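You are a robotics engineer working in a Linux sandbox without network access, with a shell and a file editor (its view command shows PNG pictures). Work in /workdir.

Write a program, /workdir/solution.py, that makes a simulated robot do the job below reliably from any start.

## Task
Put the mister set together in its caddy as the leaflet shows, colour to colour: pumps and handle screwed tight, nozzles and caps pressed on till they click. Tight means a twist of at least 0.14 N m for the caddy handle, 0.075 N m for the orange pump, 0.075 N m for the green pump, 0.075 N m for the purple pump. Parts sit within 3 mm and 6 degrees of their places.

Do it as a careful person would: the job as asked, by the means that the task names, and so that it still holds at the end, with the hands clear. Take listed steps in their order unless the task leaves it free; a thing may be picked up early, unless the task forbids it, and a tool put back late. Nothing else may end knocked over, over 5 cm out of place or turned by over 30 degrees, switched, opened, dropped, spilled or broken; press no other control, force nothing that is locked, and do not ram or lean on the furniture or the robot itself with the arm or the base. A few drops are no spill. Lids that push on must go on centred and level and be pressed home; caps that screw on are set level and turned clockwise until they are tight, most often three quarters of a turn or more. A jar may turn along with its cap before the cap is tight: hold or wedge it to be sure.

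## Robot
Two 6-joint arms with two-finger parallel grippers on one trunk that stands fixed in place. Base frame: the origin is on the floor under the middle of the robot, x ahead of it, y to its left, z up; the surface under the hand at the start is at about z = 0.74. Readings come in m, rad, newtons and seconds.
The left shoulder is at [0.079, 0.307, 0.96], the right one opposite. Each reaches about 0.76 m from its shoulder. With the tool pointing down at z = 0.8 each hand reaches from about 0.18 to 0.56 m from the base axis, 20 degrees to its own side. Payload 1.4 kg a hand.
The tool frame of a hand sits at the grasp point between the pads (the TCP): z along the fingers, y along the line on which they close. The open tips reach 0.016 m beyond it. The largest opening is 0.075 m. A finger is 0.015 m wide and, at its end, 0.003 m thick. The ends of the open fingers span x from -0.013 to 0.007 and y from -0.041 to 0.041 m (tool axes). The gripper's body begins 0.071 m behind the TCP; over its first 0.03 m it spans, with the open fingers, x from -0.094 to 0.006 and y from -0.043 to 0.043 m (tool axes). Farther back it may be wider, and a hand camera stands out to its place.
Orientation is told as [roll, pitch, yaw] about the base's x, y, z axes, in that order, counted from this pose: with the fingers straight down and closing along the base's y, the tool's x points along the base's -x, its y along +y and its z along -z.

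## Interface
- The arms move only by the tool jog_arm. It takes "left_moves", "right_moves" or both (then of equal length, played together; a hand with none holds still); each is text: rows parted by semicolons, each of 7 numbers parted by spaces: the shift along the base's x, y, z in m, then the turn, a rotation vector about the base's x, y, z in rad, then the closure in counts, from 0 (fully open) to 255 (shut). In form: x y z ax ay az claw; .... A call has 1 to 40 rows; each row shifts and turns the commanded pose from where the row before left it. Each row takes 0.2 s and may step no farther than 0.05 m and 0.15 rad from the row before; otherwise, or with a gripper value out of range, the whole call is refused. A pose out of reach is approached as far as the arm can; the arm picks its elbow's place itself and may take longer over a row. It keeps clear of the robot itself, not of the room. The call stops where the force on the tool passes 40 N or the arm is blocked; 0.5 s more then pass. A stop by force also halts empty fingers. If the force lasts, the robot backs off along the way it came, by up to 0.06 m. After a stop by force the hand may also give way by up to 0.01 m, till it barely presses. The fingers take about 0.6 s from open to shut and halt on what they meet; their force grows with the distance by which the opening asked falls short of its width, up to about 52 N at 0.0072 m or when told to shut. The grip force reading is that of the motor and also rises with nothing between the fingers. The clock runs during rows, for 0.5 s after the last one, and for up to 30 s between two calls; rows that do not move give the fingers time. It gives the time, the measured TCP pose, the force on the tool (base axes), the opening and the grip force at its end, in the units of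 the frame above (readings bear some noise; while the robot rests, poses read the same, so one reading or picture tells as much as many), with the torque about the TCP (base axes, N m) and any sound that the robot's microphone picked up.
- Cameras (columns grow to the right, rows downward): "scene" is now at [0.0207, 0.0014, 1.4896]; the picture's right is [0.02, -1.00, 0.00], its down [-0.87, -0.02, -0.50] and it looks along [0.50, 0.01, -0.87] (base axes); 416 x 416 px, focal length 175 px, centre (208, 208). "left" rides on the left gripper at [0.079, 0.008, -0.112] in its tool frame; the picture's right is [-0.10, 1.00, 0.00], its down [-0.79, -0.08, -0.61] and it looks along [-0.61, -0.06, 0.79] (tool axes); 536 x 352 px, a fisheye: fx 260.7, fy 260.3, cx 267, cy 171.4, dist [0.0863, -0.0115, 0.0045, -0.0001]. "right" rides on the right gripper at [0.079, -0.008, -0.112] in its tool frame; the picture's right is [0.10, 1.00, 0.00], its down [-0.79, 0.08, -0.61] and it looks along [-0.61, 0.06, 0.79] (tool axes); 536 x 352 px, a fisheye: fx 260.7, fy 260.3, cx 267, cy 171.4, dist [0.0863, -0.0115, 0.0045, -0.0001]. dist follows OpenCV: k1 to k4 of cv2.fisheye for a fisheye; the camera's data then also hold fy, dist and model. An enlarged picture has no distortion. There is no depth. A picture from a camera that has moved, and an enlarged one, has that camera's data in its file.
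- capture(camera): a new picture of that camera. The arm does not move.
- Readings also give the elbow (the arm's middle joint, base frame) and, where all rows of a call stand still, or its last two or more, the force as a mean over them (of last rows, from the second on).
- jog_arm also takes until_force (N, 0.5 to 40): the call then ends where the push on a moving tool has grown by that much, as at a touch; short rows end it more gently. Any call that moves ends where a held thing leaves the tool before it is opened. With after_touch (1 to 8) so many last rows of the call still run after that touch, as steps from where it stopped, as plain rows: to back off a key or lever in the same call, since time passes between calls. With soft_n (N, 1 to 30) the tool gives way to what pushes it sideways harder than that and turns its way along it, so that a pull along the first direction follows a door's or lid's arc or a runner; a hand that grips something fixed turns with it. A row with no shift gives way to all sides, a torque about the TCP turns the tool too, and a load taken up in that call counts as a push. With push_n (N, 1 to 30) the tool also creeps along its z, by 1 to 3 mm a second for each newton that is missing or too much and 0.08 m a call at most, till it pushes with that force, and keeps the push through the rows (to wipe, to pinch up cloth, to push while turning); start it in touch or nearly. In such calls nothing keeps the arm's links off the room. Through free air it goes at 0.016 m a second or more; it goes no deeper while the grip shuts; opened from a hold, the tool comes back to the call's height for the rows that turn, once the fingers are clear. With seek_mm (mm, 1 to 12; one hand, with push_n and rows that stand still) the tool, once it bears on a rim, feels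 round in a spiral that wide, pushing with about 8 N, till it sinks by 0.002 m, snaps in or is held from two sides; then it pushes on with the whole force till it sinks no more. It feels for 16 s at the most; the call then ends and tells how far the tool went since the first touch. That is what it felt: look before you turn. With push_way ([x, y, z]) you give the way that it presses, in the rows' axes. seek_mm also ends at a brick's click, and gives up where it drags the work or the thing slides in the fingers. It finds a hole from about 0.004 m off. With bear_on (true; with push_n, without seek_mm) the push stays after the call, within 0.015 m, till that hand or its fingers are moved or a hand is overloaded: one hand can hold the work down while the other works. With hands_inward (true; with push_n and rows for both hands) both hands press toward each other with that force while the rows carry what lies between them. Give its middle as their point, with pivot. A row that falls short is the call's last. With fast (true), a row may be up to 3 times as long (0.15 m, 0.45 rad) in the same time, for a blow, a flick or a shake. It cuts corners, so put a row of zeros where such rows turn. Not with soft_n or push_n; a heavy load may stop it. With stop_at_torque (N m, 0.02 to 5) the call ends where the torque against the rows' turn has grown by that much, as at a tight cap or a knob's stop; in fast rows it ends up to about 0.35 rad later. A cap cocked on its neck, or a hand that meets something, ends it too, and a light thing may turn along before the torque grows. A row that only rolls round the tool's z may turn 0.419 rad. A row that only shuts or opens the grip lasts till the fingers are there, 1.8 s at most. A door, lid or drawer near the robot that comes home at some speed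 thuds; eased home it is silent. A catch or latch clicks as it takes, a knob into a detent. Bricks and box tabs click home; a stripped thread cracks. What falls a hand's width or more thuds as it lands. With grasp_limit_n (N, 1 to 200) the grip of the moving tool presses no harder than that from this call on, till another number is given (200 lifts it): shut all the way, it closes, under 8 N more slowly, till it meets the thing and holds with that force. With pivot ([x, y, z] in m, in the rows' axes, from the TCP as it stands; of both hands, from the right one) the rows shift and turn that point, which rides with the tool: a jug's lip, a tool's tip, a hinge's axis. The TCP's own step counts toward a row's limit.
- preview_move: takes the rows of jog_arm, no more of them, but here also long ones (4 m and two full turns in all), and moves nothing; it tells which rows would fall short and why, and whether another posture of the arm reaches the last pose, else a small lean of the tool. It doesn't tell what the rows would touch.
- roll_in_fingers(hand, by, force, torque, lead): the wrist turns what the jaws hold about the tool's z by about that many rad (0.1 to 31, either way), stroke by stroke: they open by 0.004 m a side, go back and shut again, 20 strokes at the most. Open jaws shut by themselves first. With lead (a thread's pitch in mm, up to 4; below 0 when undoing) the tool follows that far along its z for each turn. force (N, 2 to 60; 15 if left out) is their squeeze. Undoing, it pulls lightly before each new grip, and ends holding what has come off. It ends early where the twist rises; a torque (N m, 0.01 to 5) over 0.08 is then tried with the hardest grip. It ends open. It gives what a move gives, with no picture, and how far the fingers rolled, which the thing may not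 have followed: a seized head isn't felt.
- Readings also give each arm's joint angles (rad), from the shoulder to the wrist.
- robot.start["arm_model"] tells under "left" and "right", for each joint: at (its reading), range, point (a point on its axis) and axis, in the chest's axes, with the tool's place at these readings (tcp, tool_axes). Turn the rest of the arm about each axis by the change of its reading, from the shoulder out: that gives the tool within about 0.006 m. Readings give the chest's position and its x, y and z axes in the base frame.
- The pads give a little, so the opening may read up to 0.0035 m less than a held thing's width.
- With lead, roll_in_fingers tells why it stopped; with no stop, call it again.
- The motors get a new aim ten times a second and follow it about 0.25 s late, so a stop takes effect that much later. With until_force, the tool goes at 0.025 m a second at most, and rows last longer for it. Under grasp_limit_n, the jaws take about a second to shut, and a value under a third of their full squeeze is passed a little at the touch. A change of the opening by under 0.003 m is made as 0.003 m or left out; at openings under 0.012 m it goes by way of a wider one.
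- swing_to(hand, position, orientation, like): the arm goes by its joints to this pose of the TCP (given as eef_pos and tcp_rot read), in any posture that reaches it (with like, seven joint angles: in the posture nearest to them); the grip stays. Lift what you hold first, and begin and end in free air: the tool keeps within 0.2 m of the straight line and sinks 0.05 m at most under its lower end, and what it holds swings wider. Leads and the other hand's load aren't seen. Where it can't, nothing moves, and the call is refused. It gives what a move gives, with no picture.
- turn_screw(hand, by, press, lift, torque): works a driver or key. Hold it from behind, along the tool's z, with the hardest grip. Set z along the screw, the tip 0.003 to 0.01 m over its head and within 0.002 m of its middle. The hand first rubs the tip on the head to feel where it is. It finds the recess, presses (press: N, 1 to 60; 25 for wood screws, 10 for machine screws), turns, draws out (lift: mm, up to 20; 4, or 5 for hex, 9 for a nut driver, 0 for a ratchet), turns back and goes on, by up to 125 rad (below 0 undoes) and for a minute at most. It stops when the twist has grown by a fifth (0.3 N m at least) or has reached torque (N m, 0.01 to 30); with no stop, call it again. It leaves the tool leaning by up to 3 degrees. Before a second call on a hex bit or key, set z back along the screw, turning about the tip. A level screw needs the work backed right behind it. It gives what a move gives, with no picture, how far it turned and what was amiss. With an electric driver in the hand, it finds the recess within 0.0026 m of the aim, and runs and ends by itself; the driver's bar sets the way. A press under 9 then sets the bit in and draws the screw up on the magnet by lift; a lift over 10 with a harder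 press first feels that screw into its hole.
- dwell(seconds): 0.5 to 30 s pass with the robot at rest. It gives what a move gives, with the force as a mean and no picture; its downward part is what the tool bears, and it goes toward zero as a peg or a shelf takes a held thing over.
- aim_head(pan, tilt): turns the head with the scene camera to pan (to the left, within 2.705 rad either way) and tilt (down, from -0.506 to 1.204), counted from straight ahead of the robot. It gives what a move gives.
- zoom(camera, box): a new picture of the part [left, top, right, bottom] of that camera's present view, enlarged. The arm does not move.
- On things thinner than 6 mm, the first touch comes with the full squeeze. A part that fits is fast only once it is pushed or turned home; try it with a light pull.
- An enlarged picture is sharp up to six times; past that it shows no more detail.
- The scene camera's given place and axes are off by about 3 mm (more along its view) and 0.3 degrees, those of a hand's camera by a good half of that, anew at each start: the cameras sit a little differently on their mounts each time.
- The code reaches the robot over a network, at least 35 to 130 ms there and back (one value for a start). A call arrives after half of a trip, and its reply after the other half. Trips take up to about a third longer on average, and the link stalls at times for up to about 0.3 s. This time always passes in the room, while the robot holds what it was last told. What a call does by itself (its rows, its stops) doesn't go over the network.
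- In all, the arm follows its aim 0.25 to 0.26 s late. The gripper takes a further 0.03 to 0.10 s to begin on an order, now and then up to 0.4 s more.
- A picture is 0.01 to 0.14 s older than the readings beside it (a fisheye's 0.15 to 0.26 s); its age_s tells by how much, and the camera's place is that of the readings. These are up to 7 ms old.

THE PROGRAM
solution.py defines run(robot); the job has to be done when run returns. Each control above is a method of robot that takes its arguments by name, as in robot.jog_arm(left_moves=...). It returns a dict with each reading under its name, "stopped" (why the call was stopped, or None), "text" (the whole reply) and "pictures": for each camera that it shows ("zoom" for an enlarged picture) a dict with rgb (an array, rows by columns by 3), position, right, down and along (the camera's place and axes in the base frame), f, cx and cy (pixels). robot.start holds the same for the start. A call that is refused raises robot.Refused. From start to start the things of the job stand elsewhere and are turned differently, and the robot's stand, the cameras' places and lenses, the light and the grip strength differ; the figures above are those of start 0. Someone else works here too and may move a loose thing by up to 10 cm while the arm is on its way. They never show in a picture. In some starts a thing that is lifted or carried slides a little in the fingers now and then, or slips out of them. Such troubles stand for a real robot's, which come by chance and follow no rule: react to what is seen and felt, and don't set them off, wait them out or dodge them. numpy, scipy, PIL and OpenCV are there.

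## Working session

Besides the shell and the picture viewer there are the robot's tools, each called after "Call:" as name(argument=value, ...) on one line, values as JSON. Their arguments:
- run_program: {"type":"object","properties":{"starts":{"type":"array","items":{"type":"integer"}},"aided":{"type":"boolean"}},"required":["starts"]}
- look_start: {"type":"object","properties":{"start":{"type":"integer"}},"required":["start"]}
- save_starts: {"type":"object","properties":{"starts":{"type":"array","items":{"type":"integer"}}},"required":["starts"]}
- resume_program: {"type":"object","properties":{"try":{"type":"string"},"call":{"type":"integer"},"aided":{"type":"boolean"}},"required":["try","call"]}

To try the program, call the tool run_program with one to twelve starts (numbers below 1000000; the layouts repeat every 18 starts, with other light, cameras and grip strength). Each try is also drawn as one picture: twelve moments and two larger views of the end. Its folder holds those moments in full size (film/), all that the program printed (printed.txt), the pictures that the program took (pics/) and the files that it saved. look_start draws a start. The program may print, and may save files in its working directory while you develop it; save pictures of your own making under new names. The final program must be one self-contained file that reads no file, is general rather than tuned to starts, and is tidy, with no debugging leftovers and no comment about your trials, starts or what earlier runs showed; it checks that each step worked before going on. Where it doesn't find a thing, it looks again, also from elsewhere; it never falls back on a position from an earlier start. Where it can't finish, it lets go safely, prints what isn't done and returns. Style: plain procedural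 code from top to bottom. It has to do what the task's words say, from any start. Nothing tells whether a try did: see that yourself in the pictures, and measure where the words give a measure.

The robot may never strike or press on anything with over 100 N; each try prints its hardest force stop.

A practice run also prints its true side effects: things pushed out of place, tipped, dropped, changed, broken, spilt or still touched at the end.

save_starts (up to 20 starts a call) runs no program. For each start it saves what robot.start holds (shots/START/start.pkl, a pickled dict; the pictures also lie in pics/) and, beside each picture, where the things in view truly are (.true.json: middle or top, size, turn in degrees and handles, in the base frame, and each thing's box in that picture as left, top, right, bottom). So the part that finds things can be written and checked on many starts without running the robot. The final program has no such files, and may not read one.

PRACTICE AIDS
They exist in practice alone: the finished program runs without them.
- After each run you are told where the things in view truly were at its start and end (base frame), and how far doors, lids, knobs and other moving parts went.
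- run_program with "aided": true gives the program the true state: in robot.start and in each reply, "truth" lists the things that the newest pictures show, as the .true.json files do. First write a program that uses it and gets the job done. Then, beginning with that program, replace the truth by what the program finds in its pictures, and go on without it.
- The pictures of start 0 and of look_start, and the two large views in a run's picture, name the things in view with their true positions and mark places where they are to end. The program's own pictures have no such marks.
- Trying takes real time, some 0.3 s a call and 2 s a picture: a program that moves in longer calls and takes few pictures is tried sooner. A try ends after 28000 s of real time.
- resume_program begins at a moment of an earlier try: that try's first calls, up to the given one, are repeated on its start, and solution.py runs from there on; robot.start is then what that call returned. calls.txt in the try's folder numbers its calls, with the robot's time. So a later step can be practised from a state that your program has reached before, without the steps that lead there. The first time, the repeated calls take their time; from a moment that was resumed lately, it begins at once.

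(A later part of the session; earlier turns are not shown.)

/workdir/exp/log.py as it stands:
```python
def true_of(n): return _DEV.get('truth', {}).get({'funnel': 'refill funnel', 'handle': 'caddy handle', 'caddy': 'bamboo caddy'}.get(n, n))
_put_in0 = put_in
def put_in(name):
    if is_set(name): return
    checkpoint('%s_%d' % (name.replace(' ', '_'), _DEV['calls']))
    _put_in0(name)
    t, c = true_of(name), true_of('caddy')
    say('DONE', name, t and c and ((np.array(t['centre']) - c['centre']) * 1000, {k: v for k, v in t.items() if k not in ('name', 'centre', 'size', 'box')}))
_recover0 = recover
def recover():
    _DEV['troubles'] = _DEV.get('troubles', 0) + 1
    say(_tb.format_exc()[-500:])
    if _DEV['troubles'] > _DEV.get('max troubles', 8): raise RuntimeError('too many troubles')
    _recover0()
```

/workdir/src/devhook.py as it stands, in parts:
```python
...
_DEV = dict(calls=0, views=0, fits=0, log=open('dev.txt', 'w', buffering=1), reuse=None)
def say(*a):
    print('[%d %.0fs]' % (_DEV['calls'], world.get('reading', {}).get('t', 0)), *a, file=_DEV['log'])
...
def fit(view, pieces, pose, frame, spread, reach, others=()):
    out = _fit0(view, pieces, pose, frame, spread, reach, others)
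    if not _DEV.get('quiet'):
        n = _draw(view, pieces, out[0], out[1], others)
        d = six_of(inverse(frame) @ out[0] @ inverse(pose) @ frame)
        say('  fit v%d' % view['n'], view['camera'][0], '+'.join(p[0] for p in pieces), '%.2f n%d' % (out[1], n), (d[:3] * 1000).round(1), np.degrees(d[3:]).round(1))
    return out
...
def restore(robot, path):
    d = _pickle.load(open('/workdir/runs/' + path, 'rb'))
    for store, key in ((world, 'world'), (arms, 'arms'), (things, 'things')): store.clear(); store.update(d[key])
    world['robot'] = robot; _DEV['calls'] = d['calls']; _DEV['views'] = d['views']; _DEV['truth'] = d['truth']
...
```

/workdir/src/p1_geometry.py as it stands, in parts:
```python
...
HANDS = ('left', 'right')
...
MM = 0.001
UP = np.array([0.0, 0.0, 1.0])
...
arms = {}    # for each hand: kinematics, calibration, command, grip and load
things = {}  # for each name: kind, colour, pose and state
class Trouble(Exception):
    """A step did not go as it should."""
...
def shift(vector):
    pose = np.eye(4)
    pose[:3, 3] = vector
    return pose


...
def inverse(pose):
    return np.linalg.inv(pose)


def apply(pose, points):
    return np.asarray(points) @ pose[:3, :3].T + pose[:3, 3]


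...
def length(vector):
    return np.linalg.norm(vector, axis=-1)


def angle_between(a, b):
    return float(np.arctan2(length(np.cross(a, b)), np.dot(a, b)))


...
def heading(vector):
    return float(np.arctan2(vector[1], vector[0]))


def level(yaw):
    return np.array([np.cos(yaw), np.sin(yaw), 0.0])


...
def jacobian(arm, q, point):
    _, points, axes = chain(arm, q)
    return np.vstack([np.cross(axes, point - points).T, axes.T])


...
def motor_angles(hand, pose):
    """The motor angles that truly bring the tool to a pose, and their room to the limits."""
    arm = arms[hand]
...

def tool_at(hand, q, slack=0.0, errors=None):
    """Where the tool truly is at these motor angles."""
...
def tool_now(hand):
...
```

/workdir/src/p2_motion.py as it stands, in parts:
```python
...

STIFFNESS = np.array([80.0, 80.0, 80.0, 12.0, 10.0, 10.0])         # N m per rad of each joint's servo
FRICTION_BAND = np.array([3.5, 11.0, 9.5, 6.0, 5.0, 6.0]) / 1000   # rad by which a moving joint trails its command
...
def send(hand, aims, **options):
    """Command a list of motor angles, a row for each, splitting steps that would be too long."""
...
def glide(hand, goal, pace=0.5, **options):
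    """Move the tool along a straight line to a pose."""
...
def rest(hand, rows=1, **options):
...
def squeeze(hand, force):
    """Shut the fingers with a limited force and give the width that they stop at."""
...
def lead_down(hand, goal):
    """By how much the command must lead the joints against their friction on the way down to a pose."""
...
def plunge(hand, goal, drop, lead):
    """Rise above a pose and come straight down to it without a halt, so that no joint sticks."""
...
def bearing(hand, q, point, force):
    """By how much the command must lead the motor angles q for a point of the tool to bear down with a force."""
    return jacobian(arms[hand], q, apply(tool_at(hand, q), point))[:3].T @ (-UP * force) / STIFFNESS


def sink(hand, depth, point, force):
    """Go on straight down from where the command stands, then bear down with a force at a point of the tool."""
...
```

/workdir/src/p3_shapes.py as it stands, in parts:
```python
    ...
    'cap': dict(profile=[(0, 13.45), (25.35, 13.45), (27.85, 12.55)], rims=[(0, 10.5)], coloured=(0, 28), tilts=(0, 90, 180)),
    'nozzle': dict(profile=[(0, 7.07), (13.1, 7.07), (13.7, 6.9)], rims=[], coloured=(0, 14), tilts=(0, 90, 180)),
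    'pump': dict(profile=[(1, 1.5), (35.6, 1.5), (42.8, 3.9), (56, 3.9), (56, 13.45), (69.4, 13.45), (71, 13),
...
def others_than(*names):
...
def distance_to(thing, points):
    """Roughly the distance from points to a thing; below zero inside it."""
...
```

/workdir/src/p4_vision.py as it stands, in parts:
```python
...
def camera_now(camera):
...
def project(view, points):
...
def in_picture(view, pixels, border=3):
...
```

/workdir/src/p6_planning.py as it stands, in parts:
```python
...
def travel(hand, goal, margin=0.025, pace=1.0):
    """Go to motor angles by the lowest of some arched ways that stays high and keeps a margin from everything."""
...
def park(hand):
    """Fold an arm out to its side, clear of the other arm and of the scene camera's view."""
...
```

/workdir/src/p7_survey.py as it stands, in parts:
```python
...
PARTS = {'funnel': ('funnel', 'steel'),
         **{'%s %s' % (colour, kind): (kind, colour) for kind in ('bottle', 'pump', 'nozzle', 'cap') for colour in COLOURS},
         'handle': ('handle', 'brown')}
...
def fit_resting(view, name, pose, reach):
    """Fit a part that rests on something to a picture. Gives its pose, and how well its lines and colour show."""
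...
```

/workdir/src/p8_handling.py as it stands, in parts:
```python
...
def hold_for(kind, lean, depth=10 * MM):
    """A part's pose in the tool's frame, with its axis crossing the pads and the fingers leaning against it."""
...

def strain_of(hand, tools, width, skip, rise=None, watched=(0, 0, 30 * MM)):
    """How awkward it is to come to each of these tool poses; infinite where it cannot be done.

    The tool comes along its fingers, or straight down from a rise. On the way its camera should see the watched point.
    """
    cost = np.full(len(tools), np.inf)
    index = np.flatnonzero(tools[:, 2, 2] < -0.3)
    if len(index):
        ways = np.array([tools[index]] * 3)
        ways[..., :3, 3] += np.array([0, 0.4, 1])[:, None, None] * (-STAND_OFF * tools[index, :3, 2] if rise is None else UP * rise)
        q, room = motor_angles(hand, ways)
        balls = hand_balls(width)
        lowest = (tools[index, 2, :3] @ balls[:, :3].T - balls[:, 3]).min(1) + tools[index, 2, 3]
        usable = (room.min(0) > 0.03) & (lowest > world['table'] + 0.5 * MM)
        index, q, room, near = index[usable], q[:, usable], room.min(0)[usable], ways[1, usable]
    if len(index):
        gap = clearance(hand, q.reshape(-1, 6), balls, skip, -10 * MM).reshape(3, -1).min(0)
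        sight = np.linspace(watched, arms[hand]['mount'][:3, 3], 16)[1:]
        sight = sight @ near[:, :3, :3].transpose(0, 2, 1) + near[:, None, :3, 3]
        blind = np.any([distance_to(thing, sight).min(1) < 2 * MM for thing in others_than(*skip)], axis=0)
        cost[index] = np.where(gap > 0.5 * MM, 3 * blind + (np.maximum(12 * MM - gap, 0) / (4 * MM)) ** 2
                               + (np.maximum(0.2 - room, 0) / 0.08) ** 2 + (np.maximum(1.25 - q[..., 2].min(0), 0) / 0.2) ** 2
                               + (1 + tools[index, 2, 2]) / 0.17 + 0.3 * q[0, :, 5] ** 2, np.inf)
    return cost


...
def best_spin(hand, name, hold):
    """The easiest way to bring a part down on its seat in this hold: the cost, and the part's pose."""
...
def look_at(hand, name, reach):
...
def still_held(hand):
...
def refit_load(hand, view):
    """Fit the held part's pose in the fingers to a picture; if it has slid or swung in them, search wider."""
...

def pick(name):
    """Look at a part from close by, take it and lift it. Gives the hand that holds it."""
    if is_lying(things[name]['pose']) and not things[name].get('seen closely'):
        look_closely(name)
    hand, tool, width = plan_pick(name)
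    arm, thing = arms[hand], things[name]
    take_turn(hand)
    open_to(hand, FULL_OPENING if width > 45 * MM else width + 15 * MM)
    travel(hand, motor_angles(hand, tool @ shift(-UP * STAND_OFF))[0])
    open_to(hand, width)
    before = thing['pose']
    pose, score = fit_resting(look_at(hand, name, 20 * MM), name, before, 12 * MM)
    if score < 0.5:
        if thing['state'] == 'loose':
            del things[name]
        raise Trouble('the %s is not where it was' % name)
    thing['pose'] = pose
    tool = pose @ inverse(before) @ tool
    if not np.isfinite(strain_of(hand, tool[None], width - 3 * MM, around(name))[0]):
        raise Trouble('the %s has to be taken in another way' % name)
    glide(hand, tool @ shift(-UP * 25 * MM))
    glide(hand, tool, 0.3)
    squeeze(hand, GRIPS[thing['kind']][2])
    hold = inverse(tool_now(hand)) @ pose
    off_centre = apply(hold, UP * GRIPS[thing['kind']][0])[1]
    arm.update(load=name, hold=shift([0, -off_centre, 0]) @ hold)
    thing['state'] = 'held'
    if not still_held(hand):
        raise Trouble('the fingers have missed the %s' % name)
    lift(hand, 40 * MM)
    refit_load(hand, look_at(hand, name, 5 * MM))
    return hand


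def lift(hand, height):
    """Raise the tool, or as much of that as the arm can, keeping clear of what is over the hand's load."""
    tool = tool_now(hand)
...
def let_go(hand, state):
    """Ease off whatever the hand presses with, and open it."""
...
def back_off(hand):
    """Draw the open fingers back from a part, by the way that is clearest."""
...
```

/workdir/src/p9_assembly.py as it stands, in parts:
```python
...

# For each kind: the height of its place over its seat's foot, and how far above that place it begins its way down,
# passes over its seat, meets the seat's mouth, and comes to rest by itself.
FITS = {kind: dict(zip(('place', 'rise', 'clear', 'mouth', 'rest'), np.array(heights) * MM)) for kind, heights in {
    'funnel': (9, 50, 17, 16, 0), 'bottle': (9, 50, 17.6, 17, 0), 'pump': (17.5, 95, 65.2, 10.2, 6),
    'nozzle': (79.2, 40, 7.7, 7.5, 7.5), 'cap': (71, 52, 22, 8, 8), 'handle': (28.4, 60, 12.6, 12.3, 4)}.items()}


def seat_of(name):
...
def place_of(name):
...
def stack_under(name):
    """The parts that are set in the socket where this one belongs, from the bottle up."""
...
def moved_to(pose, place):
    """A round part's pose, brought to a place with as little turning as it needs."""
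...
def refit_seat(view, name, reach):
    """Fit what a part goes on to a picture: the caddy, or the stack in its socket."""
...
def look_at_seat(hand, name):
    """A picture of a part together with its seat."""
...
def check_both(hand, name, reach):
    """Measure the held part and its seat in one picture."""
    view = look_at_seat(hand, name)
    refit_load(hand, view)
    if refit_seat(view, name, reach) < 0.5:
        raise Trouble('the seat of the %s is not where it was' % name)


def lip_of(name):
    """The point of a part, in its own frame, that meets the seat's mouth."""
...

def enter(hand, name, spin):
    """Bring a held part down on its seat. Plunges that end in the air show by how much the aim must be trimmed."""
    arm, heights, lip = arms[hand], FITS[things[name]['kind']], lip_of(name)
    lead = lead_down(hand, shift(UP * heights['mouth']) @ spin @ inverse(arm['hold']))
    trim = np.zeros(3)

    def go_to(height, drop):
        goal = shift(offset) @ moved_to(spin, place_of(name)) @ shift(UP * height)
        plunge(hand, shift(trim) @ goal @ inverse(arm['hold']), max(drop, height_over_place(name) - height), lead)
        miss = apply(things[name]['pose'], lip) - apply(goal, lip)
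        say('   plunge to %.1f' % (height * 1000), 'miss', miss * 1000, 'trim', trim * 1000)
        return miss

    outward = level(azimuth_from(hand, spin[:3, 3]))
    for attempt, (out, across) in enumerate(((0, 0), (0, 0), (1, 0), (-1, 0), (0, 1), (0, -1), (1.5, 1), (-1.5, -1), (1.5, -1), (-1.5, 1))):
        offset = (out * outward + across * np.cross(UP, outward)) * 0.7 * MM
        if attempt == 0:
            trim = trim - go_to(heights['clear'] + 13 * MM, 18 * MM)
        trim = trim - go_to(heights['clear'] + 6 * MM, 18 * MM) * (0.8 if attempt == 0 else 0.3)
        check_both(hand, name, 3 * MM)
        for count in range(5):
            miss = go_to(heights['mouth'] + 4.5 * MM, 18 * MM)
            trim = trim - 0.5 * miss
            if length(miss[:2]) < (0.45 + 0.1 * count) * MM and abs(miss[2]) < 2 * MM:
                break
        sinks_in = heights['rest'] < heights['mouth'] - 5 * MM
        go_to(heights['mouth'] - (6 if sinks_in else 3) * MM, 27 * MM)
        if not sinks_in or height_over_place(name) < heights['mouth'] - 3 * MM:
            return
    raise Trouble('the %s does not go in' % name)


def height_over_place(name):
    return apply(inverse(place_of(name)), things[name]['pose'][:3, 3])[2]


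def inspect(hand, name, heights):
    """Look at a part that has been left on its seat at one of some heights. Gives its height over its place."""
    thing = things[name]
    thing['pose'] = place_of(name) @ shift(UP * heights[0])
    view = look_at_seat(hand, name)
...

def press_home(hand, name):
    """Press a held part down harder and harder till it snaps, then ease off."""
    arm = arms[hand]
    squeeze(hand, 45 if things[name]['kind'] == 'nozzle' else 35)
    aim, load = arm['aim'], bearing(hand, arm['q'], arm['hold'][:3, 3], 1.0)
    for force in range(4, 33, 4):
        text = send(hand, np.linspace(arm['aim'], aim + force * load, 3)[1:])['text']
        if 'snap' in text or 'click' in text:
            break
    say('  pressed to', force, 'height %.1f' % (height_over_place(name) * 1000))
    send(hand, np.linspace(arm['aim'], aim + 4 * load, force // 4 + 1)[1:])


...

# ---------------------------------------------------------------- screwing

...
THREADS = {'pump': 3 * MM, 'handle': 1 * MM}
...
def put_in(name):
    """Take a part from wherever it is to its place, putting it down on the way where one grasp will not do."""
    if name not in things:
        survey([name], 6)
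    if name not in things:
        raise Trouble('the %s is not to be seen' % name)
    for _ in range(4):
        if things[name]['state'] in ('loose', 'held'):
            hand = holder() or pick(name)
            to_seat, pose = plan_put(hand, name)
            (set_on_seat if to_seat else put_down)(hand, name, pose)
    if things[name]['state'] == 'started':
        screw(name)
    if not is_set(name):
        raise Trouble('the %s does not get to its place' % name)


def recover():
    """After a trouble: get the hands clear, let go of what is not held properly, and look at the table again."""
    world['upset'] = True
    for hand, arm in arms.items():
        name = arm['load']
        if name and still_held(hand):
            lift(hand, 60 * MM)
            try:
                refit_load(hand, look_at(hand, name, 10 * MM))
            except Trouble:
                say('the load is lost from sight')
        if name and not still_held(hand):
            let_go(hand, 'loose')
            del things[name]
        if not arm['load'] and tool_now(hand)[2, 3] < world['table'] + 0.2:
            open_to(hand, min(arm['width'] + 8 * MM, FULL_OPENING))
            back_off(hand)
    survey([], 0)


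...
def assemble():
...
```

```bash
cd /workdir && python3 - <<'E'
p='src/p2_motion.py'; s=open(p).read()
s=s.replace("STIFFNESS = np.array([80.0, 80.0, 80.0, 12.0, 10.0, 10.0])","STIFFNESS = np.array([80.0, 80.0, 80.0, 10.5, 10.0, 10.0])")
s=s.replace("""    return jacobian(arms[hand], q, apply(tool_at(hand, q), point))[:3].T @ (-UP * force) / STIFFNESS""",
"""    torque = jacobian(arms[hand], q, apply(tool_at(hand, q), point))[:3].T @ (-UP * force)
    return torque * (1 / STIFFNESS + arms[hand]['errors'][6:12])""")
open(p,'w').write(s)
p='src/p3_shapes.py'; s=open(p).read()
s=s.replace("profile=[(0, 7.07), (13.1, 7.07), (13.7, 6.9)]","profile=[(0, 6.93), (12.85, 6.93), (13.45, 6.75)]")
open(p,'w').write(s)

p='src/p8_handling.py'; s=open(p).read()
s=s.replace('''def pick(name):
    """Look at a part from close by, take it and lift it. Gives the hand that holds it."""''','''def grasp(name):
    """Look at a part from close by and take hold of it. Gives the hand that holds it."""''')
s=s.replace('''    pose, score = fit_resting(look_at(hand, name, 20 * MM), name, before, 12 * MM)
    if score < 0.5:
        if thing['state'] == 'loose':
            del things[name]
        raise Trouble('the %s is not where it was' % name)
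    thing['pose'] = pose
''','''    if thing['state'] == 'started':
        inspect(hand, name, [height_over_place(name)])
    else:
        thing['pose'], score = fit_resting(look_at(hand, name, 20 * MM), name, before, 12 * MM)
        if score < 0.5:
            del things[name]
            raise Trouble('the %s is not where it was' % name)
    pose = thing['pose']
''')
s=s.replace('''        raise Trouble('the fingers have missed the %s' % name)
    lift(hand, 40 * MM)
''','''        raise Trouble('the fingers have missed the %s' % name)
    return hand


def pick(name):
    hand = grasp(name)
    lift(hand, 40 * MM)
''')
open(p,'w').write(s)

p='src/p9_assembly.py'; s=open(p).read()
a=s.index('def enter(hand'); b=s.index('def height_over_place')
s=s[:a]+'''def enter(hand, name, spin):
    """Bring a held part down on its seat. Plunges that end in the air show by how much the aim must be trimmed."""
    arm, kind, lip = arms[hand], things[name]['kind'], lip_of(name)
    heights = FITS[kind]
    lead = lead_down(hand, shift(UP * heights['mouth']) @ spin @ inverse(arm['hold']))
    trim = np.zeros(3)

    def go_to(height, drop):
        goal = shift(offset) @ moved_to(spin, place_of(name)) @ shift(UP * height)
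        plunge(hand, shift(trim) @ goal @ inverse(arm['hold']), max(drop, height_over_place(name) - height), lead)
        miss = apply(things[name]['pose'], lip) - apply(goal, lip)
        say('   plunge to %.1f' % (height * 1000), 'miss', miss * 1000, 'trim', trim * 1000)
        return miss

    ahead = level(heading(spin[:3, 3] - camera_now(hand)[:3, 3]))
    for attempt, (out, across) in enumerate(SEARCH):
        offset = (out * ahead + across * np.cross(UP, ahead)) * heights['step']
        say('  attempt', name, attempt)
        if attempt == 0:
            trim = trim - go_to(heights['clear'] + 13 * MM, 18 * MM)
        trim = trim - go_to(heights['clear'] + 6 * MM, 18 * MM) * (0.8 if attempt == 0 else 0.3)
        check_both(hand, name, 3 * MM)
        for count in range(5):
            miss = go_to(heights['mouth'] + 4.5 * MM, 18 * MM)
            trim = trim - 0.5 * miss
            if length(miss[:2]) < (0.45 + 0.1 * count) * MM and abs(miss[2]) < 2 * MM:
                break
        if kind in PUSH_GRIPS:
            go_to(heights['mouth'] - 1.5 * MM, 24 * MM)
            if press_home(hand, name, 14) or not comes_free(hand, name):
                return
        else:
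            go_to(heights['mouth'] - (3 if kind == 'pump' else 6) * MM, 27 * MM)
            if kind == 'pump' or height_over_place(name) < heights['mouth'] - 3 * MM:
                sink(hand, max(height_over_place(name) - heights['rest'], 0), apply(arm['hold'], lip), 3)
                return
    raise Trouble('the %s does not go in' % name)


'''+s[b:]
a=s.index('def press_home'); b=s.index('# ---------------------------------------------------------------- screwing')
s=s[:a]+'''def height_seen(hand, name):
    """The height of a held part over its place by a picture alone, which holds also while the arm is bent by a load."""
    view = look_at_seat(hand, name)
    refit_load(hand, view)
    stack = stack_under(name)
    pump = things[seat_of(name)]['pose']
    pieces = [(things[part]['kind'], inverse(pump) @ things[part]['pose']) for part in stack]
    frame = pump @ shift(UP * FITS[things[name]['kind']]['place'])
    pose, share, _ = fit(view, pieces, pump, frame, [5 * MM] * 3 + [0.03, 0.03, 0], 11 * MM, others_than(*stack))
    if share < 0.5:
        raise Trouble('the seat of the %s does not show' % name)
    eye, foot = apply(inverse(pose @ inverse(pump) @ frame), [view['eye'], things[name]['pose'][:3, 3]])
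    height = eye[2] - (foot - eye)[2] * (eye[:2] @ (foot - eye)[:2]) / length((foot - eye)[:2]) ** 2
    say('   seen height %.1f' % (height * 1000), 'foot', foot * 1000, 'tilt', np.degrees(pose[:2, 2]))
    return height


def press_home(hand, name, proof=None):
    """Press a held part down harder and harder till it snaps; but stop if it has not given way at the proof force.

    Tells whether it snapped or gave way.
    """
    arm = arms[hand]
    squeeze(hand, PUSH_GRIPS[things[name]['kind']])
    aim, load, caught = arm['aim'], bearing(hand, arm['q'], arm['hold'][:3, 3], 1.0), False
    for force in range(2, 30, 3):
        reading = send(hand, np.linspace(arm['aim'], aim + force * load, 4)[1:])
        say('   press', force, reading[hand + '_ft_force'], 'height %.1f' % (height_over_place(name) * 1000))
        if 'snap' in reading['text'] or 'click' in reading['text']:
            caught = True
            break
        if proof and force == 2:
            touch = height_seen(hand, name)
        if force == proof:
            caught = height_seen(hand, name) < touch - 1 * MM
            if not caught:
                break
    send(hand, np.linspace(arm['aim'], aim + 2 * load, force // 4 + 2)[1:])
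    return caught


def comes_free(hand, name):
    """Lift a held part a little and tell whether its seat stays behind; if that comes along, put both back."""
    tool = tool_now(hand)
    glide(hand, shift(UP * 11 * MM) @ tool, 0.3, learn=False)
    if height_seen(hand, name) > FITS[things[name]['kind']]['mouth'] + 3 * MM:
        return True
    glide(hand, tool, 0.3, learn=False)
    return False


def leave_on_seat(hand, name):
    """Let go of a part on its seat, and see how it sits."""
    thing = things[name]
    heights, screwed = FITS[thing['kind']], thing['kind'] in THREADS
    let_go(hand, 'started')
    back_off(hand)
    height = inspect(hand, name, [heights['rest'] * screwed, heights['mouth']])
    thing.update({'out of sight': True, 'seen closely': True})
    if height > heights['rest'] * screwed + (3 if screwed else 2) * MM or angle_between(thing['pose'][:3, 2], UP) > 0.09:
        thing['state'] = 'started' if thing['kind'] in PUSH_GRIPS else 'loose'
        raise Trouble('the %s has not gone home' % name)
    thing['state'] = 'started' if screwed else 'set'


def set_on_seat(hand, name, spin):
    """Bring a held part to its seat and leave it there, pushed home unless it is to be screwed."""
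    hover = shift(UP * FITS[things[name]['kind']]['rise']) @ spin @ inverse(arms[hand]['hold'])
    travel(hand, motor_angles(hand, hover)[0], pace=0.7)
    rest(hand)
    check_both(hand, name, 8 * MM)
    enter(hand, name, spin)
    leave_on_seat(hand, name)


def press_again(name):
    """Take hold of a part that has not gone home and press it home, or else lift it off."""
    hand = grasp(name)
    if press_home(hand, name) or not comes_free(hand, name):
        leave_on_seat(hand, name)
    else:
        lift(hand, 30 * MM)


'''+s[b:]
s=s.replace('''# For each kind: the height of its place over its seat's foot, and how far above that place it begins its way down,
# passes over its seat, meets the seat's mouth, and comes to rest by itself.
FITS = {kind: dict(zip(('place', 'rise', 'clear', 'mouth', 'rest'), np.array(heights) * MM)) for kind, heights in {
    'funnel': (9, 50, 17, 16, 0), 'bottle': (9, 50, 17.6, 17, 0), 'pump': (17.5, 95, 65.2, 10.2, 6),
    'nozzle': (79.2, 40, 7.7, 7.5, 7.5), 'cap': (71, 52, 22, 8, 8), 'handle': (28.4, 60, 12.6, 12.3, 4)}.items()}
''','''# For each kind: the height of its place over its seat's foot; how far above that place it begins its way down, passes
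# over its seat, meets the seat's mouth and comes to rest by itself; and the step by which it feels for the mouth.
FITS = {kind: dict(zip(('place', 'rise', 'clear', 'mouth', 'rest', 'step'), np.array(heights) * MM)) for kind, heights in {
    'funnel': (9, 50, 17, 16, 0, 0.8), 'bottle': (9, 50, 17.6, 17, 0, 0.7), 'pump': (17.5, 95, 65.2, 10.2, 6, 0.7),
    'nozzle': (79.2, 40, 7.7, 7.5, 7.5, 1.3), 'cap': (71, 52, 22, 8, 8, 1.0), 'handle': (28.4, 60, 12.6, 12.3, 4, 1.2)}.items()}
# Steps ahead of the camera, the way in which a picture tells least, and across.
SEARCH = ((0, 0), (1, 0), (-1, 0), (0, 0), (2, 0), (-2, 0), (0.5, 0.6), (-0.5, -0.6), (3, 0), (-3, 0), (0.5, -0.6), (-0.5, 0.6))
PUSH_GRIPS = {'nozzle': 45, 'cap': 35}
''')
s=s.replace('''    for _ in range(4):
        if things[name]['state'] in ('loose', 'held'):
''','''    if things[name]['state'] == 'started' and things[name]['kind'] in PUSH_GRIPS:
        press_again(name)
    for _ in range(4):
        if things[name]['state'] in ('loose', 'held'):
''')
s=s.replace('''        name = arm['load']
        if name and still_held(hand):
            lift(hand, 60 * MM)
''','''        name = arm['load']
        if name and still_held(hand) and may_be_caught(name):
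            let_go(hand, 'started')
            things[name]['pose'] = place_of(name) @ shift(UP * FITS[things[name]['kind']]['mouth'] / 2)
            name = None
        if name and still_held(hand):
            lift(hand, 60 * MM)
''')
s=s.replace('''def recover():''','''def may_be_caught(name):
    """Whether a part that is pushed on is so near its place that lifting it could pull its bottle out."""
    kind, foot = things[name]['kind'], apply(inverse(place_of(name)), things[name]['pose'][:3, 3])
    return kind in PUSH_GRIPS and length(foot[:2]) < 12 * MM and -20 * MM < foot[2] < FITS[kind]['mouth'] + 1 * MM


def recover():''')
open(p,'w').write(s)
E
sed -i "s/    say(_tb.format_exc()\[-500:\])/    say(' '.join(l.split(', in ')[-1].strip() for l in _tb.format_exc().split('\\\\n') if ', in ' in l))/" exp/log.py
cat > exp/e21.py <<'E'
def experiment(robot):
    restore(robot, '035_start40/cp_purple_nozzle_595.pkl')
    _DEV['max troubles'] = 3
    assemble()
    for hand in HANDS: park(hand)
E
python3 tools/build.py exp/log.py exp/e21.py; cat > tools/log.sh <<'E'
#!/bin/bash
# short log of a run: log.sh RUN [from call] [to call]
awk -F'[][ ]' -v a=${2:-0} -v b=${3:-99999} '/^\[/{c=$2} c>=a && c<=b' /workdir/runs/$1/dev.txt | grep -v "${SKIP:-fit v\|try v\|plunge to\|CHECKPOINT\|  block \|  found \|   press }" | cut -c1-${W:-200}
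E
chmod +x tools/log.sh
```

```text
(no output)
```

Call:
resume_program(try="035_start40", call=595, aided=true)

```text
start 40: the program ran to its end; ended at 1581 s after 292 calls; force stops 0; side effects: caddy handle is still touched; picture: runs/037_start40/film.png
truly, at the start (base frame, m): bamboo caddy middle [0.526, -0.06, 0.76], turned -67.0 degrees; orange bottle middle [0.601, 0.308, 0.782], turned 155.0 degrees; green bottle middle [0.419, 0.15, 0.782], turned 103.0 degrees; purple bottle middle [0.604, 0.089, 0.782], turned 152.0 degrees; refill funnel middle [0.57, -0.323, 0.813], turned -165.0 degrees; caddy handle middle [0.459, 0.253, 0.812], turned -148.0 degrees; orange pump middle [0.43, -0.285, 0.753], turned 147.0 degrees; orange nozzle middle [0.369, -0.436, 0.747], turned 69.0 degrees; orange cap middle [0.346, 0.129, 0.754], turned -169.0 degrees; green pump middle [0.352, -0.174, 0.753], turned 15.0 degrees; green nozzle middle [0.518, -0.445, 0.747], turned -46.0 degrees; green cap middle [0.528, 0.276, 0.754], turned 6.0 degrees; purple pump middle [0.363, -0.342, 0.753], turned 161.0 degrees; purple nozzle middle [0.405, -0.3, 0.747], turned -111.0 degrees; purple cap middle [0.485, 0.161, 0.754], turned -92.0 degrees; soap box middle [0.465, 0.435, 0.748], turned -84.0 degrees
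truly, at the end (base frame, m): bamboo caddy middle [0.526, -0.06, 0.76], turned -68.0 degrees; orange bottle middle [0.476, -0.039, 0.791], turned 112.0 degrees; green bottle middle [0.547, -0.009, 0.791], turned 6.0 degrees; purple bottle middle [0.577, -0.082, 0.791], turned 137.0 degrees; refill funnel middle [0.505, -0.111, 0.77], turned -138.0 degrees; caddy handle middle [0.525, -0.059, 0.897], turned -180.0 degrees; orange cap middle [0.476, -0.039, 0.852], turned 161.0 degrees; green cap middle [0.547, -0.009, 0.853], turned 47.0 degrees; purple pump middle [0.577, -0.082, 0.81], turned -125.0 degrees; purple cap middle [0.577, -0.082, 0.853], turned -111.0 degrees; pump holder middle [0.563, -0.298, 0.775], turned -75.0 degrees; mister leaflet middle [0.803, -0.186, 0.873], turned -73.0 degrees
truly, parts that move: pink mailer right front ear turns from 90 (shut) to 0 (open) degrees: -0 at the start, -0 to -0 on the way, -0 at the end; pink mailer front wall turns from 90 (shut) to 0 (open) degrees: 0 at the start, 0 to 0 on the way, 0 at the end; pink mailer right inner wall turns from 90 (shut) to 0 (open) degrees: 0 at the start, 0 to 0 on the way, 0 at the end; pink mailer right wall top turns from 90 (shut) to 0 (open) degrees: 0 at the start, 0 to 0 on the way, 0 at the end
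Trying again: the seat of the handle is not where it was
Trying again: the seat of the handle is not where it was
Trying again: the seat of the handle is not where it was
Trying again: the seat of the handle is not where it was
File "solution.py", line 2041, in run
    experiment(_Counting(robot))
    ~~~~~~~~~~^^^^^^^^^^^^^^^^^^
  File "solution.py", line 2064, in experiment
    assemble()
    ~~~~~~~~^^
  File "solution.py", line 1964, in assemble
    do_step(kind)
    ~~~~~~~^^^^^^
  File "solution.py", line 1959, in do_step
    recover()
    ~~~~~~~^^
  File "solution.py", line 2059, in recover
    if _DEV['troubles'] > _DEV.get('max troubles', 8): raise RuntimeError('too many troubles')
                                                       ^^^^^^^^^^^^^^^^^^^^^^^^^^^^^^^^^^^^^^^
RuntimeError: too many troubles
```

```bash
cd /workdir && SKIP='fit v\|plunge to\|CHECKPOINT\|  block \|  found ' tools/log.sh 037_start40 | head -120; grep "fit v" runs/037_start40/dev.txt | tail -12
```

```text
[595 1150s]  plan purple nozzle right lean 40 grasp 1.4 onward 2.1
[608 1170s]   attempt purple nozzle 0
[615 1183s]    press 2 [0.0, -0.1, 4.4] height 7.4
[616 1183s]    seen height 7.4 foot [-0.11 -0.7   7.2 ] tilt [-0.66  0.42]
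[617 1184s]    press 5 [-0.7, -0.3, 7.4] height 5.3
[618 1185s]    press 8 [-1.3, -1.2, 9.2] height 3.9
[619 1186s]    press 11 [-0.2, -0.3, 13.8] height 2.0
[620 1188s]    press 14 [-2.7, -0.8, 15.3] height -0.3
[621 1188s]    seen height 4.3 foot [-0.18 -0.56  4.13] tilt [0.48 1.21]
[622 1188s]   ROBOT jog_arm ['heard: snap']
[622 1189s]    press 17 [-0.5, -0.7, 15.8] height -5.0
[628 1195s]   inspect purple nozzle off [-0.2   0.08  0.42] tilt 1.2 share 0.95
[628 1195s] DONE purple nozzle (array([ 52., -21.,  93.]), {'yaw': -82.0, 'tilt': 1, 'foot_top_z': [0.846, 0.86]})
[628 1195s]  plan green nozzle right lean 40 grasp 1.4 onward 2.1
[641 1216s]   attempt green nozzle 0
[649 1232s]    press 2 [-1.3, -1.8, 2.4] height 7.2
[650 1232s]    seen height 8.1 foot [ 0.1  -1.65  7.47] tilt [-0.1   0.59]
[651 1233s]    press 5 [-2.2, -1.7, 6.3] height 5.5
[652 1234s]    press 8 [-0.9, -0.4, 9.0] height 4.0
[653 1236s]    press 11 [-1.8, -1.4, 11.5] height 2.4
[654 1237s]    press 14 [-0.7, -0.3, 15.2] height 0.8
[655 1237s]    seen height 5.3 foot [ 0.12 -1.36  4.73] tilt [0.49 0.7 ]
[656 1238s]    press 17 [-1.1, -0.7, 18.7] height -0.9
[657 1238s]   ROBOT jog_arm ['heard: snap']
[657 1239s]    press 20 [-0.1, -0.7, 20.9] height -7.9
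[663 1246s]   inspect green nozzle off [-0.08  0.6   0.63] tilt 0.4 share 0.91
[663 1246s] DONE green nozzle (array([21., 51., 93.]), {'yaw': -5.0, 'tilt': 1, 'foot_top_z': [0.846, 0.86]})
[663 1246s]  plan orange nozzle right lean 20 grasp 0.4 onward 1.1
[676 1266s]   attempt orange nozzle 0
[685 1284s]    press 2 [-1.6, -0.8, 4.5] height 6.8
[686 1284s]    seen height 7.5 foot [ 0.23 -1.51  6.22] tilt [-0.4   0.41]
[687 1286s]    press 5 [-2.9, -2.1, 6.2] height 5.0
[688 1287s]    press 8 [-0.1, 0.1, 8.6] height 4.4
[689 1288s]    press 11 [-1.4, -1.3, 11.9] height 3.5
[690 1289s]    press 14 [-0.3, 0.6, 14.2] height 2.2
[691 1289s]    seen height 5.1 foot [ 0.13 -1.23  4.11] tilt [-0.26  0.05]
[692 1291s]    press 17 [-1.0, -1.1, 18.7] height 0.7
[693 1292s]    press 20 [-1.2, 0.8, 21.4] height 0.1
[694 1292s]   ROBOT jog_arm ['heard: snap']
[694 1293s]    press 23 [-1.3, -1.1, 21.5] height -4.9
[700 1299s]   inspect orange nozzle off [0.02 0.36 0.49] tilt 0.7 share 0.93
[700 1299s] DONE orange nozzle (array([-51.,  21.,  92.]), {'yaw': 123.0, 'tilt': 0, 'foot_top_z': [0.845, 0.859]})
[700 1299s]  plan purple cap right lean 50 grasp 2.1 onward 3.2
[713 1319s]   attempt purple cap 0
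[720 1332s]    press 2 [-1.7, -1.0, 2.1] height 1.8
[721 1332s]    seen height 3.1 foot [ 0.22 -2.11  2.45] tilt [-1.69  0.13]
[722 1333s]    press 5 [1.4, 0.6, 4.7] height 1.0
[723 1335s]    press 8 [-1.3, -0.4, 7.3] height -0.9
[724 1336s]    press 11 [-0.2, -0.2, 10.1] height -3.1
[725 1336s]   ROBOT jog_arm ['heard: snap']
[725 1337s]    press 14 [-0.4, 0.4, 12.6] height -4.4
[731 1343s]   inspect purple cap off [ 0.26 -1.18  0.67] tilt 0.7 share 0.98
[731 1343s] DONE purple cap (array([ 51., -22.,  93.]), {'yaw': -111.0, 'tilt': 0, 'foot_top_z': [0.838, 0.867]})
[731 1343s]  plan green cap left lean 40 grasp 2.1 onward 2.1
[745 1372s]   attempt green cap 0
[753 1387s]    press 2 [-1.0, 1.2, 3.4] height 7.5
[754 1387s]    seen height 8.1 foot [-0.05 -1.08  7.85] tilt [ 0.65 -0.04]
[755 1389s]    press 5 [-3.6, 2.7, 6.2] height 6.2
[756 1390s]    press 8 [-2.8, 1.6, 10.3] height 4.8
[757 1391s]    press 11 [-2.7, 1.5, 11.2] height 3.6
[758 1391s]   ROBOT jog_arm ['heard: snap']
[758 1392s]    press 14 [0.9, -0.6, 15.1] height -5.2
[764 1398s]   inspect green cap off [-0.72 -0.57  0.48] tilt 0.3 share 0.96
[764 1398s] DONE green cap (array([21., 51., 93.]), {'yaw': 47.0, 'tilt': 0, 'foot_top_z': [0.839, 0.868]})
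[764 1398s]  plan orange cap right lean 20 grasp 0.4 onward 1.6
[778 1427s]   attempt orange cap 0
[787 1445s]    press 2 [-3.6, -1.8, 3.0] height 5.5
[788 1445s]    seen height 5.3 foot [-0.09  1.49  6.58] tilt [0.19 0.09]
[789 1447s]    press 5 [1.8, 2.0, 6.1] height 5.3
[790 1448s]    press 8 [-1.5, -0.8, 9.2] height 4.8
[791 1449s]    press 11 [-0.3, 0.4, 12.6] height 4.1
[792 1450s]    press 14 [-2.4, -2.0, 13.7] height 3.7
[793 1450s]    seen height 5.3 foot [-0.1   0.55  5.84] tilt [0.09 0.22]
[796 1453s]    seen height 16.9 foot [-0.27 -0.44 16.55] tilt [-0.4  -0.12]
[796 1453s]   attempt orange cap 1
[806 1474s]    press 2 [0.6, 0.2, 2.0] height 4.5
[807 1474s]    seen height 6.3 foot [-0.19 -0.97  5.48] tilt [ 0.02 -0.13]
[808 1475s]    press 5 [-0.1, 0.4, 4.3] height -0.9
[809 1476s]    press 8 [0.1, 1.2, 7.6] height -1.4
[810 1478s]    press 11 [0.0, -0.2, 9.7] height -2.2
[811 1479s]    press 14 [1.4, 0.5, 13.2] height -2.7
[812 1479s]    seen height 1.3 foot [ 0.25 -1.53 -0.09] tilt [0.05 0.04]
[813 1479s]   ROBOT jog_arm ['heard: snap']
[813 1480s]    press 17 [-2.8, -1.7, 15.7] height -4.6
[819 1486s]   inspect orange cap off [ 0.45 -1.4  -0.85] tilt 1.3 share 0.96
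[819 1486s] DONE orange cap (array([-50.,  21.,  92.]), {'yaw': 161.0, 'tilt': 0, 'foot_top_z': [0.838, 0.867]})
[819 1486s]  plan handle left lean 50 grasp 2.1 onward 3.2
[833 1514s] TROUBLE the seat of the handle is not where it was
[833 1514s] do_step put_in put_in set_on_seat check_both
[851 1537s] TROUBLE the seat of the handle is not where it was
[851 1537s] do_step put_in put_in set_on_seat check_both
[869 1559s] TROUBLE the seat of the handle is not where it was
[869 1559s] do_step put_in put_in set_on_seat check_both
[887 1581s] TROUBLE the seat of the handle is not where it was
[887 1581s] do_step put_in put_in set_on_seat check_both
[887 1581s] Traceback (most recent call last):
  File "solution.py", line 1953, in do_step
    put_in(name)
    ~~~~~~^^^^^^
  File "solution.py", line 2052, in put_in
    _put_in0(name)
    ~~~~~~~~^^^^^^
  File "solution.py", line 1907, in put_in
    (set_on_seat if to_seat else put_down)(hand, name, pose)
    ~~~~~~~~~~~~~~~~~~~~~~~~~~~~~~~~~~~~~~^^^^^^^^^^^^^^^^^^
  File "solution.py", line 1751, in set_on_seat
    check_both(hand, name, 8 * MM)
    ~~~~~~~~~~^^^^^^^^^^^^^^^^^^^^
  File "solution.py", line 1611, in check_both
    raise Trouble('the seat of the %s is not where it was' % name)
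<run_path>.Trouble: the seat of the handle is not where it was

During handling of the above exception, another exception occurred:

Traceback (most recent call last):
  File "solution.py", line 2041, in run
    experiment(_Counting(robot))
    ~~~~~~~~~~^^^^^^^^^^^^^^^^^^
  File "solution.py", line 2064, in experiment
    assemble()
[854 1540s]   fit v140 l handle 0.93 n107 [-0.4  0.1  0. ] [-0.1  0.  -0. ]
[865 1546s]   fit v141 s caddy 1.00 n108 [-0.  0.  0.] [ 0.  -0.   0.1]
[865 1546s]   fit v141 s rack 0.84 n135 [-0.  0.  0.] [0. 0. 0.]
[865 1546s]   fit v141 s leaflet 0.99 n81 [ 0.  -0.1  0. ] [-0.  0. -0.]
[869 1559s]   fit v142 l handle 0.90 n87 [-0.2 -0.1 -0. ] [ 0.1 -0.3  0. ]
[869 1559s]   fit v142 l caddy 0.00 n2 [0. 0. 0.] [ 0. -0.  0.]
[872 1562s]   fit v143 l handle 0.94 n107 [-0.3  0.2  0. ] [-0.2  0.1 -0. ]
[883 1569s]   fit v144 s caddy 0.99 n108 [ 0. -0.  0.] [ 0.  0. -0.]
[883 1569s]   fit v144 s rack 0.84 n135 [-0.1 -0.   0. ] [ 0.   0.  -0.1]
[883 1569s]   fit v144 s leaflet 0.98 n80 [-0.   0.1 -0. ] [-0.  0. -0.]
[887 1581s]   fit v145 l handle 0.94 n88 [-0. -0. -0.] [ 0.  -0.1  0. ]
[887 1581s]   fit v145 l caddy 0.00 n3 [ 0. -0. -0.] [-0. -0.  0.]
```

```bash
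cd /workdir && cat > tmp/h1.py <<'E'
import sys; sys.path.insert(0,'/workdir/tmp')
from pl import *
for s in range(18,36):
    load(s)
    for n in PARTS:
        if n!='handle': things[n]['pose']=place_of(n); things[n]['state']='set'
    C=things['caddy']['pose'][:3,3]; out=[]
    for lean in (0,10,20,30,40):
        r=[(best_spin(h,'handle',hold_for('handle',np.radians(lean))),h) for h in HANDS]; (c,p),h=min(r,key=lambda x:x[0][0])
        q=motor_angles(h,p@inverse(hold_for('handle',np.radians(lean))))[0]
        out.append('%d:%s %.0f j3=%.2f'%(lean,h[0],c,q[2]) if np.isfinite(c) else '%d:--'%lean)
    print(s%18,C[:2],['%.2f'%length((C-arms[h]['point'][0])[:2]) for h in HANDS],' | '.join(out))
E
OMP_NUM_THREADS=1 python3 tmp/h1.py
```

```text
0 [ 0.48 -0.01] ['0.52', '0.51'] 0:-- | 10:-- | 20:r 24 j3=0.93 | 30:r 2 j3=1.33 | 40:l 2 j3=1.56
1 [ 0.51 -0.04] ['0.56', '0.52'] 0:-- | 10:-- | 20:r 33 j3=0.90 | 30:r 2 j3=1.30 | 40:r 2 j3=1.60
2 [0.42 0.23] ['0.36', '0.64'] 0:l 1 j3=1.55 | 10:l 0 j3=1.67 | 20:l 1 j3=1.89 | 30:l 1 j3=2.10 | 40:l 2 j3=2.30
3 [0.49 0.13] ['0.46', '0.60'] 0:-- | 10:l 16 j3=1.02 | 20:l 1 j3=1.37 | 30:l 1 j3=1.66 | 40:l 2 j3=1.90
4 [ 0.52 -0.06] ['0.59', '0.52'] 0:-- | 10:-- | 20:r 37 j3=0.89 | 30:r 2 j3=1.30 | 40:r 2 j3=1.60
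5 [ 0.51 -0.1 ] ['0.61', '0.50'] 0:-- | 10:-- | 20:r 7 j3=1.12 | 30:r 1 j3=1.46 | 40:r 2 j3=1.73
6 [ 0.49 -0.07] ['0.57', '0.49'] 0:-- | 10:-- | 20:r 7 j3=1.13 | 30:r 1 j3=1.46 | 40:r 2 j3=1.74
7 [0.54 0.06] ['0.54', '0.60'] 0:-- | 10:-- | 20:-- | 30:l 6 j3=1.16 | 40:l 2 j3=1.48
8 [0.52 0.03] ['0.54', '0.57'] 0:-- | 10:-- | 20:-- | 30:l 7 j3=1.13 | 40:l 2 j3=1.46
9 [0.48 0.08] ['0.47', '0.56'] 0:-- | 10:-- | 20:l 2 j3=1.31 | 30:l 1 j3=1.60 | 40:l 2 j3=1.85
10 [0.37 0.09] ['0.38', '0.49'] 0:l 1 j3=1.56 | 10:l 0 j3=1.60 | 20:l 1 j3=1.83 | 30:r 1 j3=1.46 | 40:r 2 j3=1.73
11 [0.46 0.23] ['0.41', '0.66'] 0:l 2 j3=1.47 | 10:l 0 j3=1.41 | 20:l 1 j3=1.67 | 30:l 1 j3=1.91 | 40:l 2 j3=2.13
12 [0.46 0.11] ['0.45', '0.58'] 0:l 9 j3=1.26 | 10:l 6 j3=1.15 | 20:l 1 j3=1.46 | 30:l 1 j3=1.72 | 40:l 2 j3=1.96
13 [0.42 0.12] ['0.41', '0.55'] 0:l 2 j3=1.48 | 10:l 0 j3=1.41 | 20:l 1 j3=1.67 | 30:l 1 j3=1.91 | 40:l 2 j3=2.13
14 [0.46 0.06] ['0.47', '0.54'] 0:-- | 10:-- | 20:l 2 j3=1.30 | 30:l 1 j3=1.60 | 40:l 2 j3=1.85
15 [ 0.54 -0.01] ['0.57', '0.56'] 0:-- | 10:-- | 20:-- | 30:r 22 j3=0.93 | 40:r 3 j3=1.32
16 [0.53 0.13] ['0.50', '0.64'] 0:-- | 10:-- | 20:l 11 j3=1.05 | 30:l 1 j3=1.41 | 40:l 2 j3=1.69
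17 [0.34 0.11] ['0.34', '0.50'] 0:l 0 j3=1.58 | 10:l 0 j3=1.78 | 20:l 1 j3=1.99 | 30:l 1 j3=2.19 | 40:l 2 j3=2.39
```

```bash
cd /workdir && python3 - <<'E'
p='src/p8_handling.py'; s=open(p).read()
s=s.replace("""        blind = np.any([distance_to(thing, sight).min(1) < 2 * MM for thing in others_than(*skip)], axis=0)
""","""        blind = np.any([distance_to(thing, sight).min(1) < 2 * MM for thing in others_than(*skip)], axis=0)
        blind = blind + 3 * (not in_field(hand, watched))
""")
s=s.replace("""def strain_of(""","""def in_field(hand, point):
    \"\"\"Whether a point in the tool's frame lies in the field of the hand's camera.\"\"\"
    _, down, along = apply(inverse(arms[hand]['mount']), point)
    return abs(np.arctan2(down, along)) < 0.6


def strain_of(""")
open(p,'w').write(s)
p='src/p9_assembly.py'; s=open(p).read()
s=s.replace("""    if refit_seat(view, name, reach) < 0.5:
""","""    if refit_seat(view, name, reach) < 0.5 and in_picture(view, project(view, place_of(name)[:3, 3]), 40):
""")
s=s.replace("'handle': (28.4, 60,","'handle': (28.4, 42,")
open(p,'w').write(s)
E
OMP_NUM_THREADS=1 python3 tmp/h1.py | cut -c1-150 | sed -n '1,2p;8,9p;16p'; cat > exp/e22.py <<'E'
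def experiment(robot):
    restore(robot, '037_start40/cp_handle_819.pkl')
    _DEV['max troubles'] = 3
    assemble()
    for hand in HANDS: park(hand)
E
python3 tools/build.py exp/log.py exp/e22.py; head -3 runs/037_start40/calls.txt; tail -2 runs/037_start40/calls.txt
```

```text
0 [ 0.48 -0.01] ['0.52', '0.51'] 0:-- | 10:-- | 20:r 12 j3=0.93 | 30:r 1 j3=1.33 | 40:l 16 j3=1.56
1 [ 0.51 -0.04] ['0.56', '0.52'] 0:-- | 10:-- | 20:r 15 j3=0.90 | 30:r 2 j3=1.30 | 40:r 16 j3=1.60
7 [0.54 0.06] ['0.54', '0.60'] 0:-- | 10:-- | 20:-- | 30:l 4 j3=1.16 | 40:l 16 j3=1.48
8 [0.52 0.03] ['0.54', '0.57'] 0:-- | 10:-- | 20:-- | 30:l 4 j3=1.13 | 40:l 16 j3=1.46
15 [ 0.54 -0.01] ['0.57', '0.56'] 0:-- | 10:-- | 20:-- | 30:r 13 j3=0.93 | 40:r 16 j3=1.32
1 3.6 s jog_arm
2 7.4 s jog_arm
3 7.5 s zoom
886 1581.3 s jog_arm
887 1581.3 s zoom
```

Call:
resume_program(try="037_start40", call=819, aided=true)

```text
start 40: the program ran to its end; ended at 1843 s after 177 calls; force stops 0; side effects: none; picture: runs/038_start40/film.png
truly, at the start (base frame, m): bamboo caddy middle [0.526, -0.06, 0.76], turned -67.0 degrees; orange bottle middle [0.601, 0.308, 0.782], turned 155.0 degrees; green bottle middle [0.419, 0.15, 0.782], turned 103.0 degrees; purple bottle middle [0.604, 0.089, 0.782], turned 152.0 degrees; refill funnel middle [0.57, -0.323, 0.813], turned -165.0 degrees; caddy handle middle [0.459, 0.253, 0.812], turned -148.0 degrees; orange pump middle [0.43, -0.285, 0.753], turned 147.0 degrees; orange nozzle middle [0.369, -0.436, 0.747], turned 69.0 degrees; orange cap middle [0.346, 0.129, 0.754], turned -169.0 degrees; green pump middle [0.352, -0.174, 0.753], turned 15.0 degrees; green nozzle middle [0.518, -0.445, 0.747], turned -46.0 degrees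; green cap middle [0.528, 0.276, 0.754], turned 6.0 degrees; purple pump middle [0.363, -0.342, 0.753], turned 161.0 degrees; purple nozzle middle [0.405, -0.3, 0.747], turned -111.0 degrees; purple cap middle [0.485, 0.161, 0.754], turned -92.0 degrees; soap box middle [0.465, 0.435, 0.748], turned -84.0 degrees
truly, at the end (base frame, m): bamboo caddy middle [0.527, -0.06, 0.76], turned -67.0 degrees; orange bottle middle [0.476, -0.04, 0.791], turned 113.0 degrees; green bottle middle [0.547, -0.008, 0.791], turned 7.0 degrees; purple bottle middle [0.578, -0.081, 0.791], turned 138.0 degrees; refill funnel middle [0.506, -0.111, 0.77], turned -138.0 degrees; caddy handle middle [0.527, -0.06, 0.841], turned 170.0 degrees; orange pump middle [0.476, -0.04, 0.81], turned -156.0 degrees; orange cap middle [0.476, -0.04, 0.852], turned 162.0 degrees; green pump middle [0.547, -0.008, 0.811], turned 172.0 degrees; green cap middle [0.547, -0.008, 0.853], turned 48.0 degrees; purple pump middle [0.578, -0.081, 0.81], turned -124.0 degrees; purple cap middle [0.578, -0.081, 0.853], turned -110.0 degrees; pink mailer right front ear middle [0.369, 0.635, 0.741], turned to -0.0 degrees (shut 90.0, open 0.0); pink mailer front wall middle [0.368, 0.755, 0.741], turned to 0.0 degrees (shut 90.0, open 0.0)
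truly, parts that move: pink mailer right front ear turns from 90 (shut) to 0 (open) degrees: -0 at the start, -0 to -0 on the way, -0 at the end; pink mailer front wall turns from 90 (shut) to 0 (open) degrees: 0 at the start, 0 to 0 on the way, 0 at the end; pink mailer right inner wall turns from 90 (shut) to 0 (open) degrees: 0 at the start, 0 to 0 on the way, 0 at the end; pink mailer right wall top turns from 90 (shut) to 0 (open) degrees: 0 at the start, 0 to 0 on the way, 0 at the end
```

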